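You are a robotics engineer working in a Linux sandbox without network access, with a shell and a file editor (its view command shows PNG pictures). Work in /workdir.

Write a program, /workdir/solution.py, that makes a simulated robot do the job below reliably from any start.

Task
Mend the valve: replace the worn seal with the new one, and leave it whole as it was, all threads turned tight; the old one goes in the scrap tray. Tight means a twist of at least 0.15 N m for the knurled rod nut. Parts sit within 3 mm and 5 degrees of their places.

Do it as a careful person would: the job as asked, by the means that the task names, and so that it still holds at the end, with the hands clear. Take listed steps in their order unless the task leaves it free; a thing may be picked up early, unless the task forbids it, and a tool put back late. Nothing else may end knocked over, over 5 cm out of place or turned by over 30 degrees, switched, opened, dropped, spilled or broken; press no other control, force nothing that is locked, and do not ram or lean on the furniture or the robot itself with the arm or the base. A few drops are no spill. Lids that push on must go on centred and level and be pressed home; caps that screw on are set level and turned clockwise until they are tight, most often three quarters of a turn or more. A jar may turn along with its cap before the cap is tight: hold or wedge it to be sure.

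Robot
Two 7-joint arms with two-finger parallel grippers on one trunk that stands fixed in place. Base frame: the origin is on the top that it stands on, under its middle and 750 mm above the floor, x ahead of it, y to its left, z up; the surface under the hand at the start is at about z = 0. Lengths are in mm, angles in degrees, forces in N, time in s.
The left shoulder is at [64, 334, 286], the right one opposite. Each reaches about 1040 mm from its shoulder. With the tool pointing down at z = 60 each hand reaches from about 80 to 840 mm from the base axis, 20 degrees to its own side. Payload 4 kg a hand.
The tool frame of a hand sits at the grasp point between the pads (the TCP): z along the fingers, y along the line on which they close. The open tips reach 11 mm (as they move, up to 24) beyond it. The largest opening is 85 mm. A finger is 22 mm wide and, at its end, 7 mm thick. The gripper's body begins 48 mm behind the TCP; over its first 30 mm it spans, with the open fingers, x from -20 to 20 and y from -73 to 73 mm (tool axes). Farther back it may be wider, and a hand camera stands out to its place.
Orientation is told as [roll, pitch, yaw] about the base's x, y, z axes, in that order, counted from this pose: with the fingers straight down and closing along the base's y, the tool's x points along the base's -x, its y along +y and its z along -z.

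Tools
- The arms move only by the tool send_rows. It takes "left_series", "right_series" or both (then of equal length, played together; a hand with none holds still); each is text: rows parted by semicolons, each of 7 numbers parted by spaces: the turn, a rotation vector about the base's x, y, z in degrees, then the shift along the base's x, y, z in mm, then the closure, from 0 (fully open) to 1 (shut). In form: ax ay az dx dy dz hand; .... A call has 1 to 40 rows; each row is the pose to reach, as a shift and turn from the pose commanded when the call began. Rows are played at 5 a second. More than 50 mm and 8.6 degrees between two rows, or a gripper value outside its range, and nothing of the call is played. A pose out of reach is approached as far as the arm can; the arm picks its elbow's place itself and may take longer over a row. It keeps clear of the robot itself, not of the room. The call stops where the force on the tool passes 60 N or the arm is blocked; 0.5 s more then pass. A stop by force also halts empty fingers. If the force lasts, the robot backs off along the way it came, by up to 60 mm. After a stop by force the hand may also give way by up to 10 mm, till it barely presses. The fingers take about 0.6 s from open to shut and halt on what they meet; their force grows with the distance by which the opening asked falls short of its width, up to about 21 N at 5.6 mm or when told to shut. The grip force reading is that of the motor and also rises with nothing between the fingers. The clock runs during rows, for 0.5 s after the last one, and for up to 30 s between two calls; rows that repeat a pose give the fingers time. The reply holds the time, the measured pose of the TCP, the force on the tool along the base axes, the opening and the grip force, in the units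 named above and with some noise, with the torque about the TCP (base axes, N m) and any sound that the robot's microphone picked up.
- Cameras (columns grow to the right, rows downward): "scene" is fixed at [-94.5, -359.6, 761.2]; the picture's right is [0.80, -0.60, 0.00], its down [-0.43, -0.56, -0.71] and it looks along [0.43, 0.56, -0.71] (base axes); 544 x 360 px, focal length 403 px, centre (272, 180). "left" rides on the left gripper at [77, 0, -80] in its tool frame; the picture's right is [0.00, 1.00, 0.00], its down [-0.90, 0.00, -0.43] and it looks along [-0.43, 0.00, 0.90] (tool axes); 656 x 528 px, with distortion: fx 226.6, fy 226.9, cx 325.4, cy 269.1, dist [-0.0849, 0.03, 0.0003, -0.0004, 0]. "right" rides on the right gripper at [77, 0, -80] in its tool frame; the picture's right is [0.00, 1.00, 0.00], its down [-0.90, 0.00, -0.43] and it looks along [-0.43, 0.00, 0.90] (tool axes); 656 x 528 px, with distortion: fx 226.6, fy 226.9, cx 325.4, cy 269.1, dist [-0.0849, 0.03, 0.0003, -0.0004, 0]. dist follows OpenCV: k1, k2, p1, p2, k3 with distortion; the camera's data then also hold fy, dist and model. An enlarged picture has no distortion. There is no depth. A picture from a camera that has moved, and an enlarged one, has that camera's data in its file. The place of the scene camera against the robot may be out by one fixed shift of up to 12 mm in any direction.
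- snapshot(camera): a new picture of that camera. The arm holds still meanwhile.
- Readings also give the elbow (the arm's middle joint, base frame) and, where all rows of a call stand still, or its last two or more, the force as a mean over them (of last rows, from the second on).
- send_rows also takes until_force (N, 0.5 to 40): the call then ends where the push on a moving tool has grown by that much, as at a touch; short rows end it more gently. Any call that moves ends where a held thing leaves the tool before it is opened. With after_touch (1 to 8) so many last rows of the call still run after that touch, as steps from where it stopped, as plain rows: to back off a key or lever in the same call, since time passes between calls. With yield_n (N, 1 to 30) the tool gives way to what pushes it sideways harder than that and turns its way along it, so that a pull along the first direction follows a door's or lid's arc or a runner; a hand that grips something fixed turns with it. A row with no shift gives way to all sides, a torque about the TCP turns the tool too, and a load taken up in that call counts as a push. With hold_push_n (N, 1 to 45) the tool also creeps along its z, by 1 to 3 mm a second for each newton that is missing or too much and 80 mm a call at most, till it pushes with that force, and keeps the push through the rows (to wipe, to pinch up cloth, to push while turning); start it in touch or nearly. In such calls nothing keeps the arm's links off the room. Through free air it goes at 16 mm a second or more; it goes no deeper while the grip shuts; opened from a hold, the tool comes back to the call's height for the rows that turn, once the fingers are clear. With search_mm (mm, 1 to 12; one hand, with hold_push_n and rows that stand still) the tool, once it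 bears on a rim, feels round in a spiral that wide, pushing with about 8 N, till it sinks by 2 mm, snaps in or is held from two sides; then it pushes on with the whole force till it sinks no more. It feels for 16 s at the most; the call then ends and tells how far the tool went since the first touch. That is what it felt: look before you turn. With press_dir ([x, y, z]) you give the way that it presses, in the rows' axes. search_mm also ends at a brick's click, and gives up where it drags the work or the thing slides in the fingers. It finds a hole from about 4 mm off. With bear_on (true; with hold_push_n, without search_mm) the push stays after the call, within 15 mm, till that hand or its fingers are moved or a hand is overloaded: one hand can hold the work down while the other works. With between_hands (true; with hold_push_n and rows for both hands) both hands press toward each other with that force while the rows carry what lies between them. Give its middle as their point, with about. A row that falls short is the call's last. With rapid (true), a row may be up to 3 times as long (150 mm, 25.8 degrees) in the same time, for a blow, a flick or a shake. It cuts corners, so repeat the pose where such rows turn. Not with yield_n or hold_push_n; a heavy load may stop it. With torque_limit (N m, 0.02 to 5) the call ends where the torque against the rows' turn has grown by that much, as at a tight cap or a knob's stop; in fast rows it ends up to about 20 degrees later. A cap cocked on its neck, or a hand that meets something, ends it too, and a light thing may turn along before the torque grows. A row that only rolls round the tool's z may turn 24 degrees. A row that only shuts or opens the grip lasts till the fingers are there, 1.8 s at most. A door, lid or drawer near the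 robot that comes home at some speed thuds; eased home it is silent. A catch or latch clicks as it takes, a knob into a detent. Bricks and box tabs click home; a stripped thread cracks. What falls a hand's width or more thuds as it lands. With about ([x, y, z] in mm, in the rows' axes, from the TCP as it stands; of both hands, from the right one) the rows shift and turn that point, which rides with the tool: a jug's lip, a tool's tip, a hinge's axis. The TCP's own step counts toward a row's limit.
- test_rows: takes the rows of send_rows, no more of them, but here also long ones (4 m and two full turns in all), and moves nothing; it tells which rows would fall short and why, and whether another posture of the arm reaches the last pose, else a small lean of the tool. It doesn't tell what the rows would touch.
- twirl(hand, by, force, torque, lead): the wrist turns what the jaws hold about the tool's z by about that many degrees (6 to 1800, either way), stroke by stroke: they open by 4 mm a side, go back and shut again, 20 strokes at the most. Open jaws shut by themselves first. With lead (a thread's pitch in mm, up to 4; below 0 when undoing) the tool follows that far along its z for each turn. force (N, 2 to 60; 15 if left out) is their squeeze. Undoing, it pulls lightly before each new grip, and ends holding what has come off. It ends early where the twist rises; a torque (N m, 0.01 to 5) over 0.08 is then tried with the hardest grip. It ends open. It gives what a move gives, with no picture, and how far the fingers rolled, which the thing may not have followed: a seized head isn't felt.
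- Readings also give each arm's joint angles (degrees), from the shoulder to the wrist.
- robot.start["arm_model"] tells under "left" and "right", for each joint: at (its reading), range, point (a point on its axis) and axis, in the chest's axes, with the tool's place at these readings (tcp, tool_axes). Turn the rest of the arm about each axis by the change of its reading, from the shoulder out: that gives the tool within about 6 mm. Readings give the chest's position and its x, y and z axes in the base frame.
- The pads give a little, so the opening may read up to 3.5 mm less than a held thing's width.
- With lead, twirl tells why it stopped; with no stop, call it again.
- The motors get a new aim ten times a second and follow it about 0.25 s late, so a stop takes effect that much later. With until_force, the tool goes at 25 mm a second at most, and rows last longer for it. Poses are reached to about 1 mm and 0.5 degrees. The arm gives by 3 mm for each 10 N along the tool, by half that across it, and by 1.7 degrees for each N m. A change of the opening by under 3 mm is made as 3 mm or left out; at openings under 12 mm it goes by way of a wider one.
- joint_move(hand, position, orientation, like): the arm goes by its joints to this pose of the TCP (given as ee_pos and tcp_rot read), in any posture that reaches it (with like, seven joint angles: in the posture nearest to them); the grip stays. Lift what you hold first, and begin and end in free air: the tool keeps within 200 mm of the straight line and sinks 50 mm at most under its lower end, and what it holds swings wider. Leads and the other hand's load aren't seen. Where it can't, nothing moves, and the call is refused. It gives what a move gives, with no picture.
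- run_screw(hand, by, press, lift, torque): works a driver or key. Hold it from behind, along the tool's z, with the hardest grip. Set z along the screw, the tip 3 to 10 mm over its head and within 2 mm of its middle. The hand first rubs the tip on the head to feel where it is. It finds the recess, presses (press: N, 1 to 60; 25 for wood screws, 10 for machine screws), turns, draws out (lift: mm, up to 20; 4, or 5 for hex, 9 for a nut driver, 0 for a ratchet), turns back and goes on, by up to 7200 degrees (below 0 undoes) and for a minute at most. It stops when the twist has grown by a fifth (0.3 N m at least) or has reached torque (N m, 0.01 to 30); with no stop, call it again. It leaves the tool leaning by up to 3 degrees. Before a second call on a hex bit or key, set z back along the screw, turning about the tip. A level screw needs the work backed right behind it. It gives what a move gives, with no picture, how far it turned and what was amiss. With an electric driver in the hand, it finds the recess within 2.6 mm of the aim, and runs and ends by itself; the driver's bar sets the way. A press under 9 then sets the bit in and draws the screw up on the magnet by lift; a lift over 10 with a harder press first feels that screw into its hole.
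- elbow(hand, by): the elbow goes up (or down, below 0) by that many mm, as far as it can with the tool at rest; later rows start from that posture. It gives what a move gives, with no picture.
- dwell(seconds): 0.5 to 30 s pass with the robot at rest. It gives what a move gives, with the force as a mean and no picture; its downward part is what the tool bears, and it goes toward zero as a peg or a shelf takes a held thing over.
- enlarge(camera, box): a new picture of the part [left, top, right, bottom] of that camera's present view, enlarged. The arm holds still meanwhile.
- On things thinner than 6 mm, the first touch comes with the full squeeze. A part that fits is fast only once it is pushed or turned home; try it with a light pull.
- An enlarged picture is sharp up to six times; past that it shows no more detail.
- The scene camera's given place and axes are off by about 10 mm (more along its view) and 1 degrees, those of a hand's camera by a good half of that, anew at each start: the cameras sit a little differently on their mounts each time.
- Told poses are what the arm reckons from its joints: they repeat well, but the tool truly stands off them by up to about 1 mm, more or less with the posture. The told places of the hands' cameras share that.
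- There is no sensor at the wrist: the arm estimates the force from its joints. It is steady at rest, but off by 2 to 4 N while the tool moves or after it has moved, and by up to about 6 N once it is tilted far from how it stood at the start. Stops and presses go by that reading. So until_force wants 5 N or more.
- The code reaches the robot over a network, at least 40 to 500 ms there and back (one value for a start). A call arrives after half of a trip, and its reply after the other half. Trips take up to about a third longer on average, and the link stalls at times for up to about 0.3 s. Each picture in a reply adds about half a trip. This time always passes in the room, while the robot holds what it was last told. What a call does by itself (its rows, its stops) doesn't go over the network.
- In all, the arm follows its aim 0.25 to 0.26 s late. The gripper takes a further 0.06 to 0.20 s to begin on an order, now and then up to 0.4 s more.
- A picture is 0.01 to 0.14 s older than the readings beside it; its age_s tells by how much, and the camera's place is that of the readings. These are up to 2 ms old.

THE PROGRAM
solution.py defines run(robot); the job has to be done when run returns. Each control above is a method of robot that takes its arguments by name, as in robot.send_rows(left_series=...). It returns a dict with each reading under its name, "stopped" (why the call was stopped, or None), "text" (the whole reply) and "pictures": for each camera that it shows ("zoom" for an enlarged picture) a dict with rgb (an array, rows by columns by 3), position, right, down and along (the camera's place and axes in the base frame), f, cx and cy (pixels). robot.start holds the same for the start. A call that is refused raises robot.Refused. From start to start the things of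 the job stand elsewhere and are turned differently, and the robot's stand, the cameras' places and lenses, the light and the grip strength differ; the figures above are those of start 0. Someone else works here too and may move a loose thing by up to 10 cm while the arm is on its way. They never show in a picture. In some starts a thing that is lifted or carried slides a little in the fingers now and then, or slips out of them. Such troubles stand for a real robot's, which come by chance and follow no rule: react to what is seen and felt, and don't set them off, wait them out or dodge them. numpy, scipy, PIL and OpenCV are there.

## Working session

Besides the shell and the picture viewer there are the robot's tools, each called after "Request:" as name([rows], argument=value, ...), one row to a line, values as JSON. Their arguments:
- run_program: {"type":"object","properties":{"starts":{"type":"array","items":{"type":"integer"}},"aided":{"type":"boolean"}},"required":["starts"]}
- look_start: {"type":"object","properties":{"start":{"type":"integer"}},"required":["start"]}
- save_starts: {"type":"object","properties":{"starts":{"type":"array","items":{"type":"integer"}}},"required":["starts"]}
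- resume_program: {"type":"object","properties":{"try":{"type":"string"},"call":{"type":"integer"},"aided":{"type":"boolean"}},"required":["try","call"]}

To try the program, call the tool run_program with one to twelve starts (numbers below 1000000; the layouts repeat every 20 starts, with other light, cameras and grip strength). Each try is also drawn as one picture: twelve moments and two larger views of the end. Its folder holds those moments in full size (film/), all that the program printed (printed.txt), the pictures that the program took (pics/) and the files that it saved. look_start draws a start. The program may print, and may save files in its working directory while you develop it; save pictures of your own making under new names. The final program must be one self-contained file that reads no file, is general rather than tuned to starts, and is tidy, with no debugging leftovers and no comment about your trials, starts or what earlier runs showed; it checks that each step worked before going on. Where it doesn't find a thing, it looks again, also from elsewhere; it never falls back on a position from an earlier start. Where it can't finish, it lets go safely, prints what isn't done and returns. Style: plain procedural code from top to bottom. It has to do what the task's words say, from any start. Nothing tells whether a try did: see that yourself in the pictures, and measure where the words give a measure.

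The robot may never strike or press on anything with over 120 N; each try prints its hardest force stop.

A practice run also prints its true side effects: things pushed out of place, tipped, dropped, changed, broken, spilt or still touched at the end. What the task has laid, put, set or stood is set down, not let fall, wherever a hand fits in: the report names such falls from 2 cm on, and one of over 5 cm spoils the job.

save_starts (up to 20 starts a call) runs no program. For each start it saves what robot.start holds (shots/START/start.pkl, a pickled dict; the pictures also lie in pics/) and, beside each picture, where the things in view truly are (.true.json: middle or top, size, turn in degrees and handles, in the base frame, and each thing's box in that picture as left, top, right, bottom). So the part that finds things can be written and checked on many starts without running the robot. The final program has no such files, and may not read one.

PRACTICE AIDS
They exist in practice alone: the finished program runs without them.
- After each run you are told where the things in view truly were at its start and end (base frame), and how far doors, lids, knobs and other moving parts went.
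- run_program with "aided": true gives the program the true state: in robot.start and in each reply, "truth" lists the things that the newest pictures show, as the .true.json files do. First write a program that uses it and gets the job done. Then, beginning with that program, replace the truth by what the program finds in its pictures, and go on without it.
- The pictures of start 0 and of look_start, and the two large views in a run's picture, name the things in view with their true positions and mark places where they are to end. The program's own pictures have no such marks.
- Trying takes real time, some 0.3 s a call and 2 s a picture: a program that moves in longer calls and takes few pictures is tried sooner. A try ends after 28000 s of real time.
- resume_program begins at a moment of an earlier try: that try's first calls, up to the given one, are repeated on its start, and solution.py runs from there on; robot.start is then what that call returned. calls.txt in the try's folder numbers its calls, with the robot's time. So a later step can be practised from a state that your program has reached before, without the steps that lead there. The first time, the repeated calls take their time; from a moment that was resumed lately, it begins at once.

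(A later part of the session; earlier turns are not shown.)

```bash
cd /workdir && cat src/f_arm.py src/g_find.py
```

```text
# ---------------------------------------------------------------- moving the hands

def ask(job, control, **arguments):
    try:
        reply = getattr(job.robot, control)(**arguments)
    except job.robot.Refused as refusal:
        raise Mishap(f"{control} was refused: {refusal}")
    job.now.update(reply)
    return reply


def measured(job, hand):
    return frame(job.now[hand + "_ee_pos"], Rotation.from_euler("xyz", job.now[hand + "_tcp_rot"], True).as_matrix())


def polar(job, hand, point):
    """Distance from the shoulder, and the hand's yaw there when its wrist is in the middle of its range."""
    x, y = point[:2] - job.shoulder[hand]
    return np.hypot(x, y), 180.0 + np.degrees(np.arctan2(y, x))


def wrist_of(pose):
    return carry_points(pose, WRIST * Z)


def twist_of(job, hand, pose):
    return wrap(heading(pose) - polar(job, hand, wrist_of(pose))[1])


def hand_pose(job, hand, point, twist=0.0):
    return upright(point, polar(job, hand, np.asarray(point))[1] + twist)


def reaches(job, hand, point, margin=0.0):
    return REACH[0] + margin <= polar(job, hand, point)[0] <= REACH[1] - margin


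def within_reach(job, hand, point):
    radius = polar(job, hand, point)[0]
    near = np.clip(radius, REACH[0] + 20, REACH[1] - 130) / radius
    return np.r_[job.shoulder[hand] + near * (point[:2] - job.shoulder[hand]), point[2]]


def raised(job, hand, pose, z):
    """The pose at a height, or as near below it as the wrist allows so far from the shoulder."""
    out = polar(job, hand, wrist_of(pose))[0] - 275
    return at_height(pose, min(z, 100 + np.sqrt(max(420 ** 2 - out ** 2, 50 ** 2))))


def series(job, hand, poses):
    """Poses as the rows of a call, by the name of their argument."""
    start, rows, spin = job.aim[hand], [], np.zeros(3)
    for pose in poses:
        before, spin = spin, Rotation.from_matrix(pose[:3, :3] @ start[:3, :3].T).as_rotvec(degrees=True)
        if spin @ before < -90 ** 2:
            spin *= 1 - 360 / np.linalg.norm(spin)
        rows.append(" ".join(f"{v:.3f}" for v in (*spin, *(pose[:3, 3] - start[:3, 3]), 1 - job.opening[hand] / 85)))
    return {hand + "_series": "; ".join(rows)}


def play(job, hand, poses, **options):
    """Sends poses as rows and keeps track of the pose that the arm is aiming at. Tells whether it was stopped."""
    reply = ask(job, "send_rows", **series(job, hand, poses), **options)
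    if "on the row's line" in reply["text"] and "until_force" in options:
        job.aim[hand] = at_height(poses[-1], measured(job, hand)[2, 3])
    elif reply["stopped"] or "hold_push_n" in options or "out of reach" in reply["text"]:
        job.aim[hand] = measured(job, hand)
    else:
        job.aim[hand] = poses[-1]
    if "out of reach" in reply["text"]:
        raise Mishap(f"the {hand} hand fell short of its goal")
    if reply["stopped"] and ("left the tool" in reply["stopped"] or not options):
        raise Mishap(f"the {hand} hand stopped: {reply['stopped']}")
    return bool(reply["stopped"])


def set_jaws(job, hand, opening):
    job.opening[hand] = opening
    play(job, hand, [job.aim[hand]] * 3)


def route(job, hand, start, goal):
    """Poses from start to goal. The wrist goes along an arc round the shoulder and turns within its range."""
    ends = []
    for pose in (start, goal):
        lean = Rotation.from_matrix(turn(Z, -heading(pose)) @ pose[:3, :3]).as_rotvec(degrees=True)
        ends.append(np.r_[polar(job, hand, wrist_of(pose)), pose[2, 3], twist_of(job, hand, pose), lean])
    change = ends[1] - ends[0]
    length = np.linalg.norm([change[0], np.radians(change[1]) * max(ends[0][0], ends[1][0]), change[2]])
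    spin = abs(change[1] + change[3]) + np.linalg.norm(change[4:])
    swing = WRIST * np.radians(np.linalg.norm(change[4:]) + spin * np.sqrt(1 - min(start[2, 2], goal[2, 2], 1) ** 2))
    poses = []
    for radius, yaw, z, twist, *lean in np.linspace(*ends, int(max((length + swing) / 35, spin / 8)) + 2)[1:]:
        axes = turn(Z, yaw + twist) @ turn(lean, 1.0)
        poses.append(frame([*(job.shoulder[hand] - (radius * turn(Z, yaw) @ X + WRIST * axes[:, 2])[:2]), z], axes))
    return poses


def glide(job, hand, goal):
    """Moves through free air. What the arm then reads corrects the tracked aim, a little or, if far off, wholly."""
    poses = route(job, hand, job.aim[hand], goal) + [goal]
    for first in range(0, len(poses), 40):
        play(job, hand, poses[first:first + 40])
    error = measured(job, hand)[:3, 3] - goal[:3, 3]
    spin = Rotation.from_matrix(measured(job, hand)[:3, :3] @ goal[:3, :3].T).as_rotvec(degrees=True)
    job.aim[hand] = twisted(goal, np.eye(3), np.r_[error, spin] * np.where(np.abs(np.r_[error, spin]) > 1.2, 1.0, 0.25))


def feel_to(job, hand, z, force, step):
    """Goes straight up or down to a height, or until it touches. Tells whether it touched."""
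    start = job.aim[hand]
    count = min(39, int(abs(z - start[2, 3]) / step) + 1)
    levels = [*np.linspace(start[2, 3], z, count + 1)[1:], z]
    return play(job, hand, [at_height(start, level) for level in levels], until_force=force)


def free_level(job, hand, start, goal, ground):
    """The lowest height at which the hand and its load pass from above start to above goal."""
    points = laden_points(job, hand)
    way = [at_height(start, 0)] + route(job, hand, at_height(start, 0), at_height(goal, 0))
    return min(HIGH, 15 - min(clearance(ground, pose, points) for pose in way))


def way_over(job, hand, goal):
    """The poses by which the hand gets up and across everything to above a goal. Far from the shoulder it does not
    get high, so it draws in first where it has to. A load stays low beside the robot's trunk, unless that failed."""
    stops, tops = [job.aim[hand], goal], heights(job)
    ground = slopes(tops * (tops < HIGH) if job.held and job.tries % 2 == 0 else tops)
    needed = free_level(job, hand, *stops, ground)
    if any(raised(job, hand, pose, needed)[2, 3] < needed for pose in stops):
        stops[1:1] = [frame(within_reach(job, hand, wrist_of(pose)) - wrist_of(pose)) @ pose for pose in stops]
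        needed = max(needed, free_level(job, hand, *stops[1:3], ground))
    return [raised(job, hand, pose, max(needed, stops[0][2, 3], goal[2, 3])) for pose in stops]


def travel(job, hand, goal):
    """Rises as far as the way needs, goes across and comes down at the goal, while the other hand stands aside."""
    for other in HANDS:
        if other != hand:
            stand_aside(job, other)
    *stops, above = way_over(job, hand, goal)
    for stop in stops:
        if np.linalg.norm((stop - job.aim[hand])[:3, 3]) > 3:
            glide(job, hand, stop)
    glide(job, hand, above)
    low = min(above[2, 3], max(goal[2, 3], free_level(job, hand, goal, goal, slopes(heights(job)))))
    if above[2, 3] > low + 0.1:
        glide(job, hand, at_height(goal, low))
    if low > goal[2, 3] + 0.1 and feel_to(job, hand, goal[2, 3], 10, 5):
        raise Mishap(f"something is in the way of the {hand} hand")


def can_travel(job, hand, goal):
    """Tells whether the arm gets to a goal from above, and up from it again."""
    poses = [job.aim[hand], *way_over(job, hand, at_height(goal, goal[2, 3] + 50)), goal, raised(job, hand, goal, 200)]
    way = [pose for start, end in zip(poses, poses[1:]) for pose in route(job, hand, start, end)]
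    way = way[::-(len(way) // 40 + 1)][::-1]
    return "every row is in reach" in ask(job, "test_rows", **series(job, hand, way))["text"]


def rise(job, hand):
    """Goes straight up and then, if need be, to where it can point down from above everything."""
    start = job.aim[hand]
    leaning = start[2, 2] < 0.99
    if not leaning or start[2, 3] < 140:
        glide(job, hand, raised(job, hand, start, 200 if leaning else HIGH))
    if leaning or job.aim[hand][2, 3] < HIGH - 10:
        nearer = within_reach(job, hand, np.r_[start[:2, 3], HIGH])
        glide(job, hand, hand_pose(job, hand, nearer, twist_of(job, hand, start)))


def straighten(job, hand, point):
    """Goes up and then, by its joints, to a point high over the table, with the elbow up and the wrist at ease."""
    rise(job, hand)
    goal = hand_pose(job, hand, np.r_[point, HIGH])
    bearing = polar(job, hand, goal[:3, 3])[1] - 180
    ask(job, "joint_move", hand=hand, position=goal[:3, 3].tolist(), orientation=[0, 0, float(heading(goal))],
        like=[float(bearing if hand == "right" else -bearing), 10, 0, 100, 0, 70, 0])
    job.aim[hand] = goal


def stand_aside(job, hand):
    aside = job.shoulder[hand] + [310, np.copysign(170, job.shoulder[hand][1])]
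    if np.linalg.norm(job.aim[hand][:3, 3] - [*aside, HIGH]) > 10:
        straighten(job, hand, aside)


def clear_hands(job):
    for hand in HANDS:
        rise(job, hand)
    for hand in HANDS:
        stand_aside(job, hand)
# ---------------------------------------------------------------- finding things

def survey_views(job):
    return [make_view(picture, pose @ job.mount[hand]) for hand, pose, picture in job.survey]


def survey(job):
    """Pictures of the whole table from high above, by both hands."""
    job.survey = []
    for hand in sorted(HANDS, key=lambda hand: hand == job.main):
        side = np.sign(job.shoulder[hand][1])
        for x, y in ((480, 330), (520, 40), (300, 60), (170, -40)):
            travel(job, hand, hand_pose(job, hand, [x, side * y, HIGH]))
            job.survey.append((hand, measured(job, hand), ask(job, "snapshot", camera=hand)["pictures"][hand]))


def close_up(job, hand, centre, radius):
    """An enlarged picture of what lies within radius of a point."""
    view = make_view(job.robot.start["pictures"][hand], measured(job, hand) @ job.mount[hand])
    size = np.array(view["rgb"].shape[1::-1])
    half = size * np.clip(radius * pixels_per_mm(view, centre) / size[1], 1 / 12, 1 / 2)
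    middle = np.clip(project(view, centre), half, size - half)
    box = np.r_[middle - half, middle + half].round().astype(int).tolist()
    return make_view(ask(job, "enlarge", camera=hand, box=box)["pictures"]["zoom"], view["pose"])


def view_of(job, hand, item, pose, spans):
    middle = item.shape[:, 0].mean(0)
    radius = np.linalg.norm(item.shape[:, 0] - middle, axis=1).max() + max(spans[:3]) + 4
    return close_up(job, hand, carry_points(pose, middle), radius)


def has_colour(view, colour, points):
    return sample(coloured(view, colour, True), project(view, points)[None]).mean() > 0.4


def look(job, hand, name, pose, spans, axes=np.eye(3), grain=1.2, hidden=False):
    """The thing's pose if a close-up shows it within spans of the given pose, else None. In the valve or in the
    fingers it is partly hidden, and cannot be mistaken for something else."""
    item = THINGS[name]
    view = view_of(job, hand, item, pose, spans)
    pose, quality = fit_shape(view, item.shape, pose, spans, axes, grain)
    if hidden:
        return pose if quality > 0.45 else None
    return pose if quality > 0.7 and has_colour(view, item.colour, carry_points(pose, item.face)) else None


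def hand_for(job, point):
    """The main hand if it reaches the point, else the other."""
    return max(HANDS, key=lambda hand: (reaches(job, hand, point), hand == job.main))


def viewpoint(job, hand, place, offset, twist):
    """The hand's pose at an offset from a place on the table, in its own axes, or as near to that as it reaches."""
    point = carry_points(hand_pose(job, hand, np.r_[place[:2], 0], twist), offset)
    return hand_pose(job, hand, within_reach(job, hand, point), twist)


def on_bare_mat(view, points):
    """The share of points that the picture shows on bare mat, whose tint is the same in light and shade."""
    if "bare" not in view:
        light = np.log(cv2.GaussianBlur(view["rgb"].astype(np.float32), (0, 0), 1.1) + 8.0)
        tint = light[..., 1] - light[..., 0]
        usual = np.median(np.append(tint[coloured(view, "mat") > 0], 0.5))
        view["bare"] = (np.abs(tint - usual) < 0.12 * usual).astype(np.float32)
    return sample(view["bare"], project(view, points)[None]).mean()


def likeness(views, item, pose):
    """How well a part at a pose accounts for pictures: by its colour, its edges, no mat inside it and its mark."""
    rims = item.solid[item.solid[:, 2, :2].any(1) & ~item.solid[:, 3].any(1)]
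    if not has_colour(views[0], item.colour, carry_points(pose, 0.7 * rims[:, 0] + 0.3 * item.holds[0])):
        return 0.0
    inside = carry_points(pose, rims[:, 0] - rims[:, 2])
    score = np.mean([match(view, item.solid, pose) - on_bare_mat(view, inside) for view in views])
    if item.mark and abs(pose[2, 2]) > 0.75:
        diameter, end = item.mark
        rings = np.vstack([ring(diameter, item.size[2] * Z, 1), ring(diameter, 0 * Z, -1)])
        score -= 0.3 * ((match(views[-1], rings, pose) > 0.27) != (end * pose[2, 2] > 0))
    return score


def recognise(views, item, expected, span):
    """The pose that fits pictures of a part best, however it lies within span of where it is expected, and its
    likeness. Of poses that look alike it is the one nearest to the expected. The first picture is from straight
    above; a second one tells a lean and a height."""
    solid, grain, fits = moved(item.solid, -item.holds[0]), max(1.5, span / 8), []
    for tilt, spin, yaw in itertools.product(TILTS, (0,) if item.round else (0, 90), (0, 90, 180, 270)):
        level = tilt % 180 == 0
        if (item.either_way and tilt > 90) or (level and spin + yaw > (0 if item.round else 90)):
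            continue
        axes = turn(Z, yaw) @ turn(Y, tilt) @ turn(Z, spin)
        pose = frame(expected[:3, 3] - (solid[:, 0] @ axes[2]).min() * Z, axes)
        spans = [span, span, 0, 0, 0, 0 if level and item.round else 45]
        pose = search_shape(views[0], solid, pose, np.eye(3), spans, grain)
        fits.append((refine_shape(views, solid, pose, np.eye(3), [0, 1, 5], grain), 0.0))
        if len(views) > 1:
            pose = search_shape(views[1], solid, pose, np.eye(3), [0, 0, 30, 0, 0, 0], grain)
        fits.append((refine_shape(views, solid, pose, np.eye(3), range(6), grain), 0.08))
    fits = [(pose @ upright(-item.holds[0], 180 * (pose[:3, 0] @ expected[:3, 0] < 0)),
             doubt + 0.02 * (1 - pose[:3, 2] @ expected[:3, 2])) for pose, doubt in fits]
    return max(((pose, likeness(views, item, pose) - doubt) for pose, doubt in fits), key=lambda fit: fit[1])


def blank_out(job, view, name):
    """Wipes the edges of look-alikes whose places are known out of a picture."""
    for other, pose in {**{nut: seat_of(job, nut) for nut in NUTS if nut in job.inside}, **job.where}.items():
        item = THINGS[other]
        if item.round and item.colour == THINGS[name].colour:
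            top = carry_points(pose, item.size[2] * Z)
            radius = np.clip((item.size[0] / 2 + 1.5) * pixels_per_mm(view, top), 0, 500)
            cv2.circle(edge_field(view), project(view, top).astype(int).tolist(), int(radius), 0, -1)
    return view


def examine(job, name, place, aside=0):
    """Looks at a place from high above. Gives the thing's pose that fits best there, and its likeness. A part that
    may have fallen is looked at from nearer as well; a fit that is sunk in the valve is only the valve's own shape."""
    hand, item = hand_for(job, place), THINGS[name]
    span = 15 + item.size[0] / 4
    travel(job, hand, viewpoint(job, hand, place, (77, 0, HIGH), aside))
    view = view_of(job, hand, item, frame(place), [span])
    if not (item.seat and name in job.lost):
        spans = [span, span, 0 if hand in job.calibrated else 8, 0, 0, 0 if item.round else 90]
        pose, quality = fit_shape(view, item.shape, frame(place), spans, grain=span / 15)
        return at_height(pose, 0), quality * has_colour(view, item.colour, carry_points(pose, item.face))

    def resting(point):
        return frame([*point[:2], max(place[2], footing(job, point))], job.lost[name][:3, :3])

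    blank_out(job, view, name)
    pose, score = max((recognise([view], item, resting(place), span / k) for k in (1, 2.5)), key=lambda fit: fit[1])
    if score < 0.4:
        return pose, score
    expected, ground, valve = resting(carry_points(pose, item.holds[0])), slopes(heights(job)), job.where["valve"]
    goals = [viewpoint(job, hand, expected[:3, 3], (0, 0, LOOK + place[2]), twist + aside) for twist in (0, -90, 90)]
    goals = [at_height(goal, max(goal[2, 3], free_level(job, hand, goal, goal, ground))) for goal in goals]
    travel(job, hand, min(goals, key=lambda goal: 3 * goal[2, 3] - distance(goal @ job.mount[hand], valve)))
    nearer = view_of(job, hand, item, frame(expected[:3, 3]), [20])
    pose, score = recognise([view, blank_out(job, nearer, name)], item, expected, 8)
    sunk = gap(boxes_of("valve", valve), carry_points(pose, item.solid[:, 0])) < -8
    return pose, 0.0 if sunk else score


def views_round(job, place):
    """Pictures of a place from high above, from three sides."""
    hand, views = hand_for(job, place), []
    for twist in (-90, 0, 90):
        travel(job, hand, viewpoint(job, hand, place, HIGH * Z, twist))
        picture = ask(job, "snapshot", camera=hand)["pictures"][hand]
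        views.append(make_view(picture, measured(job, hand) @ job.mount[hand]))
    return views


def find(job, name):
    """Gives a thing's pose. It is sought near where it was lost or by the survey at hand, and then by new surveys."""
    last, seat = job.lost[name][:3, 3] if name in job.lost else None, THINGS[name].seat
    for attempt in range(3):
        if attempt:
            survey(job)
        views = survey_views(job) if attempt or last is None else views_round(job, last)
        places = [place for place in likely_places(job, views, name, last)
                  if np.linalg.norm(place) > 70 and any(reaches(job, hand, place, -110) for hand in HANDS)
                  and all(np.linalg.norm(place[:2] - job.shoulder[hand]) > 60 for hand in HANDS)
                  and all(distance(frame(place), pose) > 15 for other, pose in job.where.items() if other != "tray")]
        places = places[:7 + 2 * attempt]
        if seat and name in job.lost:
            places[1:1] = carry_points(job.where["valve"], [[x, 0, seat[2] + 25] for x in (0, 26, -26)])
        best, needed = None, 0.65
        for place in places:
            try:
                pose, score = examine(job, name, place, (0, 25, -25)[(attempt + job.tries) % 3])
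            except FAILURES:
                clear_hands(job)
                continue
            if score > needed and height_at(job.room, pose[None, :3, 3])[0] < 40:
                best, needed = pose, score
            if score > 0.78:
                break
        if best is not None:
            return best
    raise Mishap(f"the {name} is not to be found")


def calibrate(job, hand):
    """Looks at the valve from all round. Only one mount of the camera and one valve pose agree with all the views."""
    valve, nuts = job.where["valve"], [[26, 0, 104], [-26, 0, 104]]
    sights = []
    for offset, twist in (((0, 60, 260), 0), ((0, -60, 260), 0), ((50, 0, 260), -90), ((0, 0, 146), -TWIST),
                          ((0, 0, 146), -40), ((0, 0, 146), 40), ((0, 0, 146), TWIST), ((0, 0, 260), 90)):
        travel(job, hand, viewpoint(job, hand, valve[:3, 3], offset, twist))
        view = close_up(job, hand, carry_points(valve, 100 * Z), 55)
        pose, quality = fit_shape(view, VALVE, valve, [20, 20, 14, 0, 0, 2], grain=1.8)
        if quality > 0.7:
            sights.append((view, project(view, carry_points(pose, nuts))))

    def misfit(guess):
        points = carry_points(upright([*guess[6:8], 0], guess[8]), nuts)
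        change = frame(guess[:3], turn(guess[3:6], 1.0))
        errors = [(project(dict(view, pose=view["pose"] @ change), points) - pixels) / pixels_per_mm(view, points[0])
                  for view, pixels in sights]
        return np.r_[np.ravel(errors) / 0.2, guess[:3] / 5, guess[3:6] / 0.6]

    if len(sights) >= 6:
        result = least_squares(misfit, np.r_[np.zeros(6), valve[:2, 3], heading(valve)], loss="soft_l1")
        if np.median(np.abs(result.fun)) < 1.5:
            job.mount[hand] = job.mount[hand] @ frame(result.x[:3], turn(result.x[3:6], 1.0))
            job.where["valve"] = upright([*result.x[6:8], 0], result.x[8])
            job.calibrated.add(hand)
            return
    raise Mishap(f"the {hand} camera's views of the valve don't agree")
```

```bash
cd /workdir && cat src/h_handle.py
```

```text
# ---------------------------------------------------------------- handling parts

def lose(job, name, pose, why):
    """Notes that a thing has to be looked for near a pose, and breaks off the step."""
    job.where.pop(name, None)
    job.inside.discard(name)
    job.lost[name] = pose
    raise Mishap(f"the {name} {why}")


def workable(job, hand, pose):
    return abs(twist_of(job, hand, pose)) <= TWIST + 10


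def hand_at(job, hand, name, pose, opening, turns):
    """The hand's pose at a thing, turned against it by one of turns: where it has room and its wrist is at ease.
    After a mishap it comes from another side if it can."""
    ground, points = slopes(heights(job, without=name)), hand_points(opening)
    poses = [upright(pose[:3, 3] + THINGS[name].grasp * Z, heading(pose) + angle) for angle in turns]
    poses = [pose for pose in poses if workable(job, hand, pose)]
    liked = (0, 50, -50)[job.tries % 3] if len(poses) > 2 else 0
    return max(poses, key=lambda pose: min(clearance(ground, pose, points), 25)
               - abs(twist_of(job, hand, pose) - liked) / 30)


def grip_at(job, hand, name, pose):
    """The hand's pose round a part that stands on the table. An oblong one is taken across, and if there is room from
    the side that lets it go back into the valve the way round it was."""
    item, opening = THINGS[name], THINGS[name].pinch + 16
    if item.round:
        return hand_at(job, hand, name, pose, opening, range(0, 360, 15))
    grasp = hand_at(job, hand, name, pose, opening, (0, 180))
    other = grasp @ upright([0, 0, 0], 180)
    if (not workable(job, hand, seat_of(job, name) @ np.linalg.inv(pose) @ grasp) and workable(job, hand, other)
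            and clearance(slopes(heights(job, without=name)), other, hand_points(opening)) > 3):
        return other
    return grasp


def holds(job, hand, name):
    return abs(job.now[hand + "_gripper_width"] - THINGS[name].pinch) < 3.5


def check_grip(job):
    """Measures how the held part sits in the fingers."""
    name, pose = job.held, measured(job, job.holder)
    spans = [0, 2, 10, 0, 0, 0] if THINGS[name].round else [6, 2, 10, 0, 6, 2]
    seen = look(job, job.holder, name, pose @ job.grip, spans, pose[:3, :3], hidden=True)
    if seen is not None:
        job.grip = np.linalg.inv(pose) @ seen
    if seen is None or job.grip[2, 2] < np.cos(np.radians(2.5)):
        raise Mishap(f"the {name} does not sit right in the fingers")


def take_hold(job, hand, name, pose):
    job.held, job.holder, job.grip = name, hand, np.linalg.inv(measured(job, hand)) @ pose
    job.where.pop(name, None)
    job.inside.discard(name)


def pick(job, hand, name):
    """Measures a part on the table from above, then goes down and grips it."""
    item, pose = THINGS[name], job.where[name]
    grasp = grip_at(job, hand, name, pose)
    set_jaws(job, hand, item.pinch + 16)
    travel(job, hand, at_height(grasp, LOOK))
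    seen = look(job, hand, name, pose, [6, 6, 0, 0, 0, 0 if item.round else 6])
    if seen is None:
        lose(job, name, pose, "is not where it was")
    job.where[name] = seen
    grasp = upright(seen[:3, 3] + item.grasp * Z, heading(grasp) + heading(seen) - heading(pose))
    travel(job, hand, at_height(grasp, 70))
    if feel_to(job, hand, grasp[2, 3], 8, 5):
        lose(job, name, seen, "has something in the way of the fingers")
    set_jaws(job, hand, 0)
    if not holds(job, hand, name):
        lose(job, name, seen, "is not between the fingers")
    take_hold(job, hand, name, seen)
    check_grip(job)


def let_go(job, hand):
    """Opens the fingers round the part and draws them up."""
    name, job.held = job.held, None
    set_jaws(job, hand, THINGS[name].pinch + 10)
    glide(job, hand, at_height(job.aim[hand], LOOK))


def set_down(job, hand, goal):
    """Carries the held part to a pose of the hand, and lowers it until it stands."""
    name, floor = job.held, goal[2, 3] - THINGS[job.held].grasp
    travel(job, hand, at_height(goal, goal[2, 3] + 48))
    touched = feel_to(job, hand, goal[2, 3] + 14, 8, 5) or feel_to(job, hand, goal[2, 3] - 6, 6, 1.5)
    if not touched or measured(job, hand)[2, 3] > goal[2, 3] + 11:
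        job.room = np.maximum(job.room, 40 * covered(goal, 0, 0, 40))
        raise Mishap(f"the {name} found no level footing")
    pose = measured(job, hand) @ job.grip
    job.where[name] = upright([*pose[:2, 3], floor], heading(pose))
    let_go(job, hand)


def free_places(tops, radius, near):
    """Places on the mat, in front of the robot, with that much room round them: the nearest first."""
    floor = floor_points(CELL)
    places = floor[(ndimage.distance_transform_edt(tops == 0) * CELL > radius) & (floor[..., 0] > 60)]
    return places[np.argsort(np.linalg.norm(places - near, axis=1))]


def park(job, hand, hands, twists=(0, -30, 30, -60, 60, -85, 85)):
    """Sets the held part down on a free patch of the mat, near the valve and in reach of those hands."""
    item, tops, start = THINGS[job.held], heights(job), job.aim[hand]
    ground, points = slopes(tops), hand_points(item.pinch + 16)
    low = max(free_level(job, hand, start, start, ground) + 5, 170)
    for room, margin, ceiling, count in ((35, 25, low, 400), (35, 10, HIGH, None), (15, 5, HIGH, None)):
        places = [place for place in free_places(tops, item.size[:2].max() / 2 + room, job.where["valve"][:3, 3])
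                  if all(reaches(job, each, place, 20) for each in hands)]
        for place, twist in itertools.product(places[:count], twists):
            goal = hand_pose(job, hand, place + item.grasp * Z, twist)
            if clearance(ground, goal, points) > margin and free_level(job, hand, start, goal, ground) <= ceiling:
                return set_down(job, hand, goal)
    raise Mishap(f"there is no free place for the {job.held}")


def fetch(job, hand, name):
    """Picks a part up from the table; the other hand passes it over first if it lies out of reach."""
    if not reaches(job, hand, job.where[name][:3, 3]):
        helper = hand_for(job, job.where[name][:3, 3])
        pick(job, helper, name)
        park(job, helper, HANDS)
    pick(job, hand, name)


# ---------------------------------------------------------------- parts that have fallen

def righting_lean(item, grip, most):
    """The hand's lean about its y, up to most, that brings a held part nearest to upright, and the tilt then left."""
    leans = np.radians(np.arange(-30, TIPPING + 1, 2).clip(-most, most))
    up = grip[2, 2] * np.cos(leans) - grip[0, 2] * np.sin(leans)
    tilts = np.arccos((np.abs(up) if item.either_way else up).clip(-1, 1))
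    best = np.argmin(tilts + 0.3 * np.abs(leans))
    return np.degrees([leans[best], tilts[best]])


def open_places(job, hand, points, lean):
    """Poses at which the leaning hand brings its lowest point down on the mat, with room for it and for the forearm.
    First come those that both hands reach, from the valve outwards."""
    tops, lean = heights(job), frame([0, 0, 0], turn(Y, lean))
    ground, level = slopes(tops), -carry_points(lean, points)[:, 2].min()
    places = free_places(tops, 60, job.where["valve"][:3, 3])[job.tries::3]
    places = [place for place in places if reaches(job, hand, place, 40)]
    for place in sorted(places, key=lambda place: not all(reaches(job, each, place, 20) for each in HANDS)):
        for twist in (-45, 45, 0, -20, 20, -70, 70):
            goal = hand_pose(job, hand, place + level * Z, twist) @ lean
            forearm = np.linspace(wrist_of(goal) - 60 * Z, [*job.shoulder[hand], 750], 12)[:6]
            if (reaches(job, hand, wrist_of(goal), 10) and abs(twist_of(job, hand, goal)) < 120
                    and min(clearance(ground, goal, points), clearance(ground, np.eye(4), forearm)) > 10):
                yield goal


def grasps(job, name, pose):
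    """Ways to take a part however it lies, the best first: hand, opening and the hand's pose. A good one has room,
    meets the part squarely, can bring it upright and has not been tried there before."""
    item, obstacles, ground, ranked = THINGS[name], boxes(job), slopes(job.room), []
    if footing(job, pose[:3, 3]) != TRAY_FLOOR:
        obstacles.append((job.where["tray"], *THINGS["tray"].size))
    can_tip = {hand: next(open_places(job, hand, hand_points(50), TIPPING), None) is not None for hand in HANDS}
    solid = carry_points(pose, item.solid[::3, 0])
    for yaw, lean, hold, depth in itertools.product(range(0, 360, 6), LEANS, range(len(item.holds)), (17, 21)):
        axes, point = turn(Z, yaw) @ turn(Y, lean), carry_points(pose, item.holds[hold])
        across = np.abs(axes[:, 1] @ pose[:3, :3])
        skew = min(across[2], np.hypot(*across[:2])) if item.round else np.linalg.norm(np.sort(across)[:2])
        local = (solid - point) @ axes
        back = max(depth, local[:, 2].max() - 15)
        sides = local[(np.abs(local[:, 0]) < 15) & (local[:, 2] > back - 26), 1]
        if skew > 0.6 or len(sides) < 10 or np.ptp(sides) > 77:
            continue
        opening = np.ptp(sides) + 8
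        grasp, points = frame(point + axes @ [-3, (sides.min() + sides.max()) / 2, back], axes), hand_points(opening)
        grasp[2, 3] += max(0, footing(job, point) + 2 - carry_points(grasp, points)[:, 2].min())
        above = clearance(ground, grasp, points)
        room = min(gap(obstacles, carry_points(grasp, points)), max(above, above / 6), 8)
        cost = 20 * skew + abs(lean) / 15 + 3 * (hold > 0) + depth / 3 - room - min(room, 0)
        cost += 25 * sum(distance(grasp, old) < 25 and np.linalg.norm(axes - old[:3, :3]) < 0.6 for old in job.tried)
        for hand in HANDS:
            twist = abs(twist_of(job, hand, grasp))
            tilt = righting_lean(item, np.linalg.inv(grasp) @ pose, TIPPING * can_tip[hand])[1]
            if twist < 165 and reaches(job, hand, wrist_of(grasp), -10):
                ranked.append((cost + tilt / 10 + twist / 60 + (hand != job.main), hand, opening, grasp))
    return [way[1:] for way in sorted(ranked, key=lambda way: way[0])]


def take_up(job, name, pose):
    """Grips a part however it lies. It counts as held if the fingers close on about its width."""
    clear_hands(job)
    for hand, opening, grasp in grasps(job, name, pose)[:200:5]:
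        if can_travel(job, hand, grasp):
            break
    else:
        raise Mishap(f"the {name} lies out of reach")
    job.tried.append(grasp)
    set_jaws(job, hand, opening)
    travel(job, hand, at_height(grasp, grasp[2, 3] + 50))
    feel_to(job, hand, grasp[2, 3], 8, 4)
    set_jaws(job, hand, 0)
    if max(5, opening - 22) < job.now[hand + "_gripper_width"] < opening - 2:
        job.held, job.holder, job.grip = name, hand, np.linalg.inv(measured(job, hand)) @ pose


def landings(job, hand):
    """Poses at which to set the held part down: as nearly upright as can be, and carried no higher than need be."""
    start, ground = job.aim[hand], slopes(heights(job))
    for most in (TIPPING, 40, 0):
        lean = righting_lean(THINGS[job.held], job.grip, most)[0]
        goals = itertools.islice(open_places(job, hand, laden_points(job, hand), lean), 0, 120, 3)
        yield from sorted(goals, key=lambda goal: max(150, free_level(job, hand, start, goal, ground)) // 50)[:15]


def lay_down(job, hand):
    """Lifts the held part, however it sits in the fingers, and sets it down in the open. One that sticks is left."""
    start = job.aim[hand]
    level = raised(job, hand, start, min(200, free_level(job, hand, start, start, slopes(heights(job)))))[2, 3]
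    if level > start[2, 3] and feel_to(job, hand, level, 25, 4):
        return
    goal = next((goal for goal in landings(job, hand) if can_travel(job, hand, goal)), None)
    if goal is None:
        raise Mishap(f"there is no room to set the {job.held} down")
    travel(job, hand, at_height(goal, goal[2, 3] + 50))
    if not feel_to(job, hand, goal[2, 3] + 12, 8, 5):
        feel_to(job, hand, goal[2, 3] - 3, 7, 2)


def free_hands(job):
    """Sets down what is still held, and takes both hands up and aside."""
    if job.held:
        hand = job.holder
        set_jaws(job, hand, 0)
        if job.now[hand + "_gripper_width"] > 5:
            lay_down(job, hand)
        job.lost[job.held], job.held = measured(job, hand) @ job.grip, None
    for hand in HANDS:
        if job.aim[hand][2, 3] < LOOK - 10 or job.opening[hand] == 0:
            set_jaws(job, hand, min(85, job.now[hand + "_gripper_width"] + 10))
    clear_hands(job)


def put_right(job, name):
    """Finds a lost part. Till it stands upright with room round it, it is taken up and set down in the open."""
    item = THINGS[name]
    for moves in range(8):
        pose = job.lost[name] = find(job, name)
        place = carry_points(pose, item.holds[0])
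        standing = upright([*place[:2], footing(job, place)], heading(pose))
        if pose[2, 2] > np.cos(np.radians(10)) and abs(pose[2, 3] - standing[2, 3]) < 5:
            hand = hand_for(job, place)
            grasp = grip_at(job, hand, name, standing)
            roomy = clearance(slopes(heights(job)), grasp, hand_points(item.pinch + 16)) > 3
            if moves or (roomy and standing[2, 3] == 0 and reaches(job, hand, place)):
                job.where[name] = standing
                return
        take_up(job, name, pose)
        free_hands(job)
    raise Mishap(f"the {name} does not stay upright")


# ---------------------------------------------------------------- working on the valve

def over_seat(job, name):
    """The main hand's pose at a part in the valve: its fingers stay clear of the rods."""
    return hand_at(job, job.main, name, seat_of(job, name), 0, (0, 180))


def height_in_valve(job, name, about, span):
    """How far above its seat a part sits."""
    seat = seat_of(job, name)
    seen = look(job, job.main, name, at_height(seat, seat[2, 3] + about), [0, 0, span, 0, 0, 0], grain=0.8, hidden=True)
    if seen is None and job.held:
        raise Mishap(f"the {name} is not in line with its place")
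    if seen is None or seen[2, 3] < seat[2, 3] - 4:
        lose(job, name, seat, "does not show in its place")
    return seen[2, 3] - seat[2, 3]


def reach_in(job, name, pose):
    """Comes down round a part in the valve with open fingers. Gives the part's height over its seat."""
    hand, item = job.main, THINGS[name]
    travel(job, hand, at_height(pose, LOOK))
    height = height_in_valve(job, name, 3, 6)
    if feel_to(job, hand, item.seat[2] + max(height, 0) + item.grasp, 8, 5):
        lose(job, name, seat_of(job, name), "has something in the way of the fingers")
    return height


def grip_in_valve(job, name, opening=0.0):
    set_jaws(job, job.main, opening)
    if not holds(job, job.main, name):
        lose(job, name, seat_of(job, name), "is not between the fingers")


def in_seat(job, name):
    """Tells by sight and by feel whether a lost part has fallen back into its place in the valve."""
    set_jaws(job, job.main, THINGS[name].pinch + 16)
    try:
        reach_in(job, name, over_seat(job, name))
        grip_in_valve(job, name)
        job.inside.add(name)
    except Mishap:
        job.inside.discard(name)
    set_jaws(job, job.main, THINGS[name].pinch + 16)
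    rise(job, job.main)
    return name in job.inside


def draw_off(job, name):
    """Grips a part in the valve and draws it up off the rods."""
    hand, item, seat = job.main, THINGS[name], seat_of(job, name)
    set_jaws(job, hand, item.pinch + 16)
    height = reach_in(job, name, over_seat(job, name))
    grip_in_valve(job, name)
    take_hold(job, hand, name, at_height(seat, seat[2, 3] + height))
    if feel_to(job, hand, ROD_TOP + 19 + item.grasp, 40, 4):
        raise Mishap(f"the {name} sticks")


def lower_into(job, name, goal, rest):
    """Threads the held part onto the rods, the needle or the bore, down to rest above its seat. It is measured once
    more above them, since it may have slid on the way."""
    hand, item = job.main, THINGS[name]
    travel(job, hand, at_height(goal, ROD_TOP + 19) @ frame(-job.grip[:3, 3]))
    check_grip(job)
    level = item.seat[2] + rest - job.grip[2, 3]
    glide(job, hand, at_height(goal, 8 + (NEEDLE_TOP if name == "new seal" else ROD_TOP)) @ frame(-job.grip[:3, 3]))
    for searching in (False, True):
        if searching:
            play(job, hand, [job.aim[hand]] * 5, hold_push_n=10, search_mm=4)
        else:
            feel_to(job, hand, level - 4, 12, 1.5)
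        higher = measured(job, hand)[2, 3] - level
        if higher < 1.3 or higher < 12 and height_in_valve(job, name, rest + higher / 2, higher / 2 + 1) < rest + 1.3:
            return
    raise Mishap(f"the {name} does not go on")


def insert(job, name):
    fetch(job, job.main, name)
    goal = over_seat(job, name)
    if not THINGS[name].round:
        goals = [upright(goal[:3, 3], heading(job.where["valve"]) - heading(job.grip) + angle) for angle in (0, 180)]
        goal = next(goal for goal in goals if workable(job, job.main, goal))
    lower_into(job, name, goal, 0)
    job.inside.add(name)
    let_go(job, job.main)


def arc(job, name, way, rise=0.0, count=20):
    """Poses that turn the main hand through its whole range about a nut's rod, anticlockwise (way 1) or clockwise."""
    start, centre = job.aim[job.main], seat_of(job, name)[:3, 3]
    return [upright(centre + rise * share * Z, 2 * TWIST * way * share) @ frame(-centre) @ start
            for share in [*np.linspace(0, 1, count + 1), 1]]


def stroke(job, name, way, rise=0.0, **options):
    play(job, job.main, arc(job, name, way, rise), **options)


def unscrew(job, name):
    """Turns a nut off, stroke by stroke, until a light pull lifts it."""
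    hand, seat = job.main, seat_of(job, name)
    set_jaws(job, hand, NUT_OPENING)
    height = reach_in(job, name, hand_pose(job, hand, seat[:3, 3], -TWIST))
    for _ in range(int(THREAD / LEAD) + 6):
        grip_in_valve(job, name)
        stroke(job, name, 1, LEAD)
        height = height_in_valve(job, name, height + LEAD, 2)
        if height > THREAD - 0.8:
            start, pull = job.aim[hand], job.now[hand + "_wrist_force"][2]
            play(job, hand, [at_height(start, start[2, 3] + 3.5)] * 3)
            if job.now[hand + "_wrist_force"][2] > pull - 4.5:
                return take_hold(job, hand, name, at_height(seat, seat[2, 3] + height + 3.5))
            play(job, hand, [start])
        set_jaws(job, hand, NUT_OPENING)
        stroke(job, name, -1)
    raise Mishap(f"the {name} does not come off")


def start_nut(job, name):
    """Sets a nut on its rod and turns it in under a light push."""
    fetch(job, job.main, name)
    lower_into(job, name, hand_pose(job, job.main, seat_of(job, name)[:3, 3], TWIST), THREAD)
    stroke(job, name, -1, -LEAD, hold_push_n=6)
    job.held = None
    job.inside.add(name)
    set_jaws(job, job.main, NUT_OPENING)
    glide(job, job.main, at_height(job.aim[job.main], LOOK))


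def run_down(job, name):
    """Turns a nut down until it is on the cover and has stood still while the pads slipped round it. Gives the twist
    at which they slipped."""
    hand, item, seat = job.main, THINGS[name], seat_of(job, name)
    set_jaws(job, hand, NUT_OPENING)
    levels = [reach_in(job, name, hand_pose(job, hand, seat[:3, 3], TWIST))]
    for _ in range(int(THREAD / LEAD) + 8):
        grip_in_valve(job, name)
        stroke(job, name, -1, -np.clip(levels[-1], 0, LEAD))
        twist = PAD_TWIST * job.now[hand + "_grip_force"]
        levels.append(height_in_valve(job, name, levels[-1], 2))
        set_jaws(job, hand, NUT_OPENING)
        if len(levels) > 3 and levels[-3] - levels[-1] < 0.6 * LEAD:
            if levels[-1] < 1.2:
                return twist
            if levels[-4] - levels[-1] < 0.6 * LEAD:
                break
        stroke(job, name, 1, seat[2, 3] + max(levels[-1], 0) + item.grasp - job.aim[hand][2, 3])
    raise Mishap(f"the {name} does not go down its thread")


def cinch(job, name):
    """Twists a seated nut harder than a weak grip alone can, by bearing on it from the side as well. Gives the twist
    at which the pad slipped."""
    hand, twist = job.main, 0.0
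    stroke(job, name, 1, seat_of(job, name)[2, 3] + THINGS[name].grasp + 1 - job.aim[hand][2, 3])
    grip_in_valve(job, name)
    poses = [pose @ frame(np.interp(row, (0, 5, 25, 30), (0, 1, 1, 0)) * np.array(BEARING))
             for row, pose in enumerate(arc(job, name, -1, count=30))]
    for first in range(0, len(poses), 8):
        play(job, hand, poses[first:first + 8])
        twist = max(twist, PAD_TWIST * np.linalg.norm(job.now[hand + "_wrist_force"][:2]) * holds(job, hand, name))
    set_jaws(job, hand, NUT_OPENING)
    return twist


def tighten(job, name):
    twist = run_down(job, name)
    if twist < 1.4 * TIGHT:
        twist = max(twist, cinch(job, name), cinch(job, name))
    glide(job, job.main, at_height(job.aim[job.main], LOOK))
    if twist < TIGHT:
        raise Mishap(f"the {name} got a twist of only {twist:.2f} N m")
```

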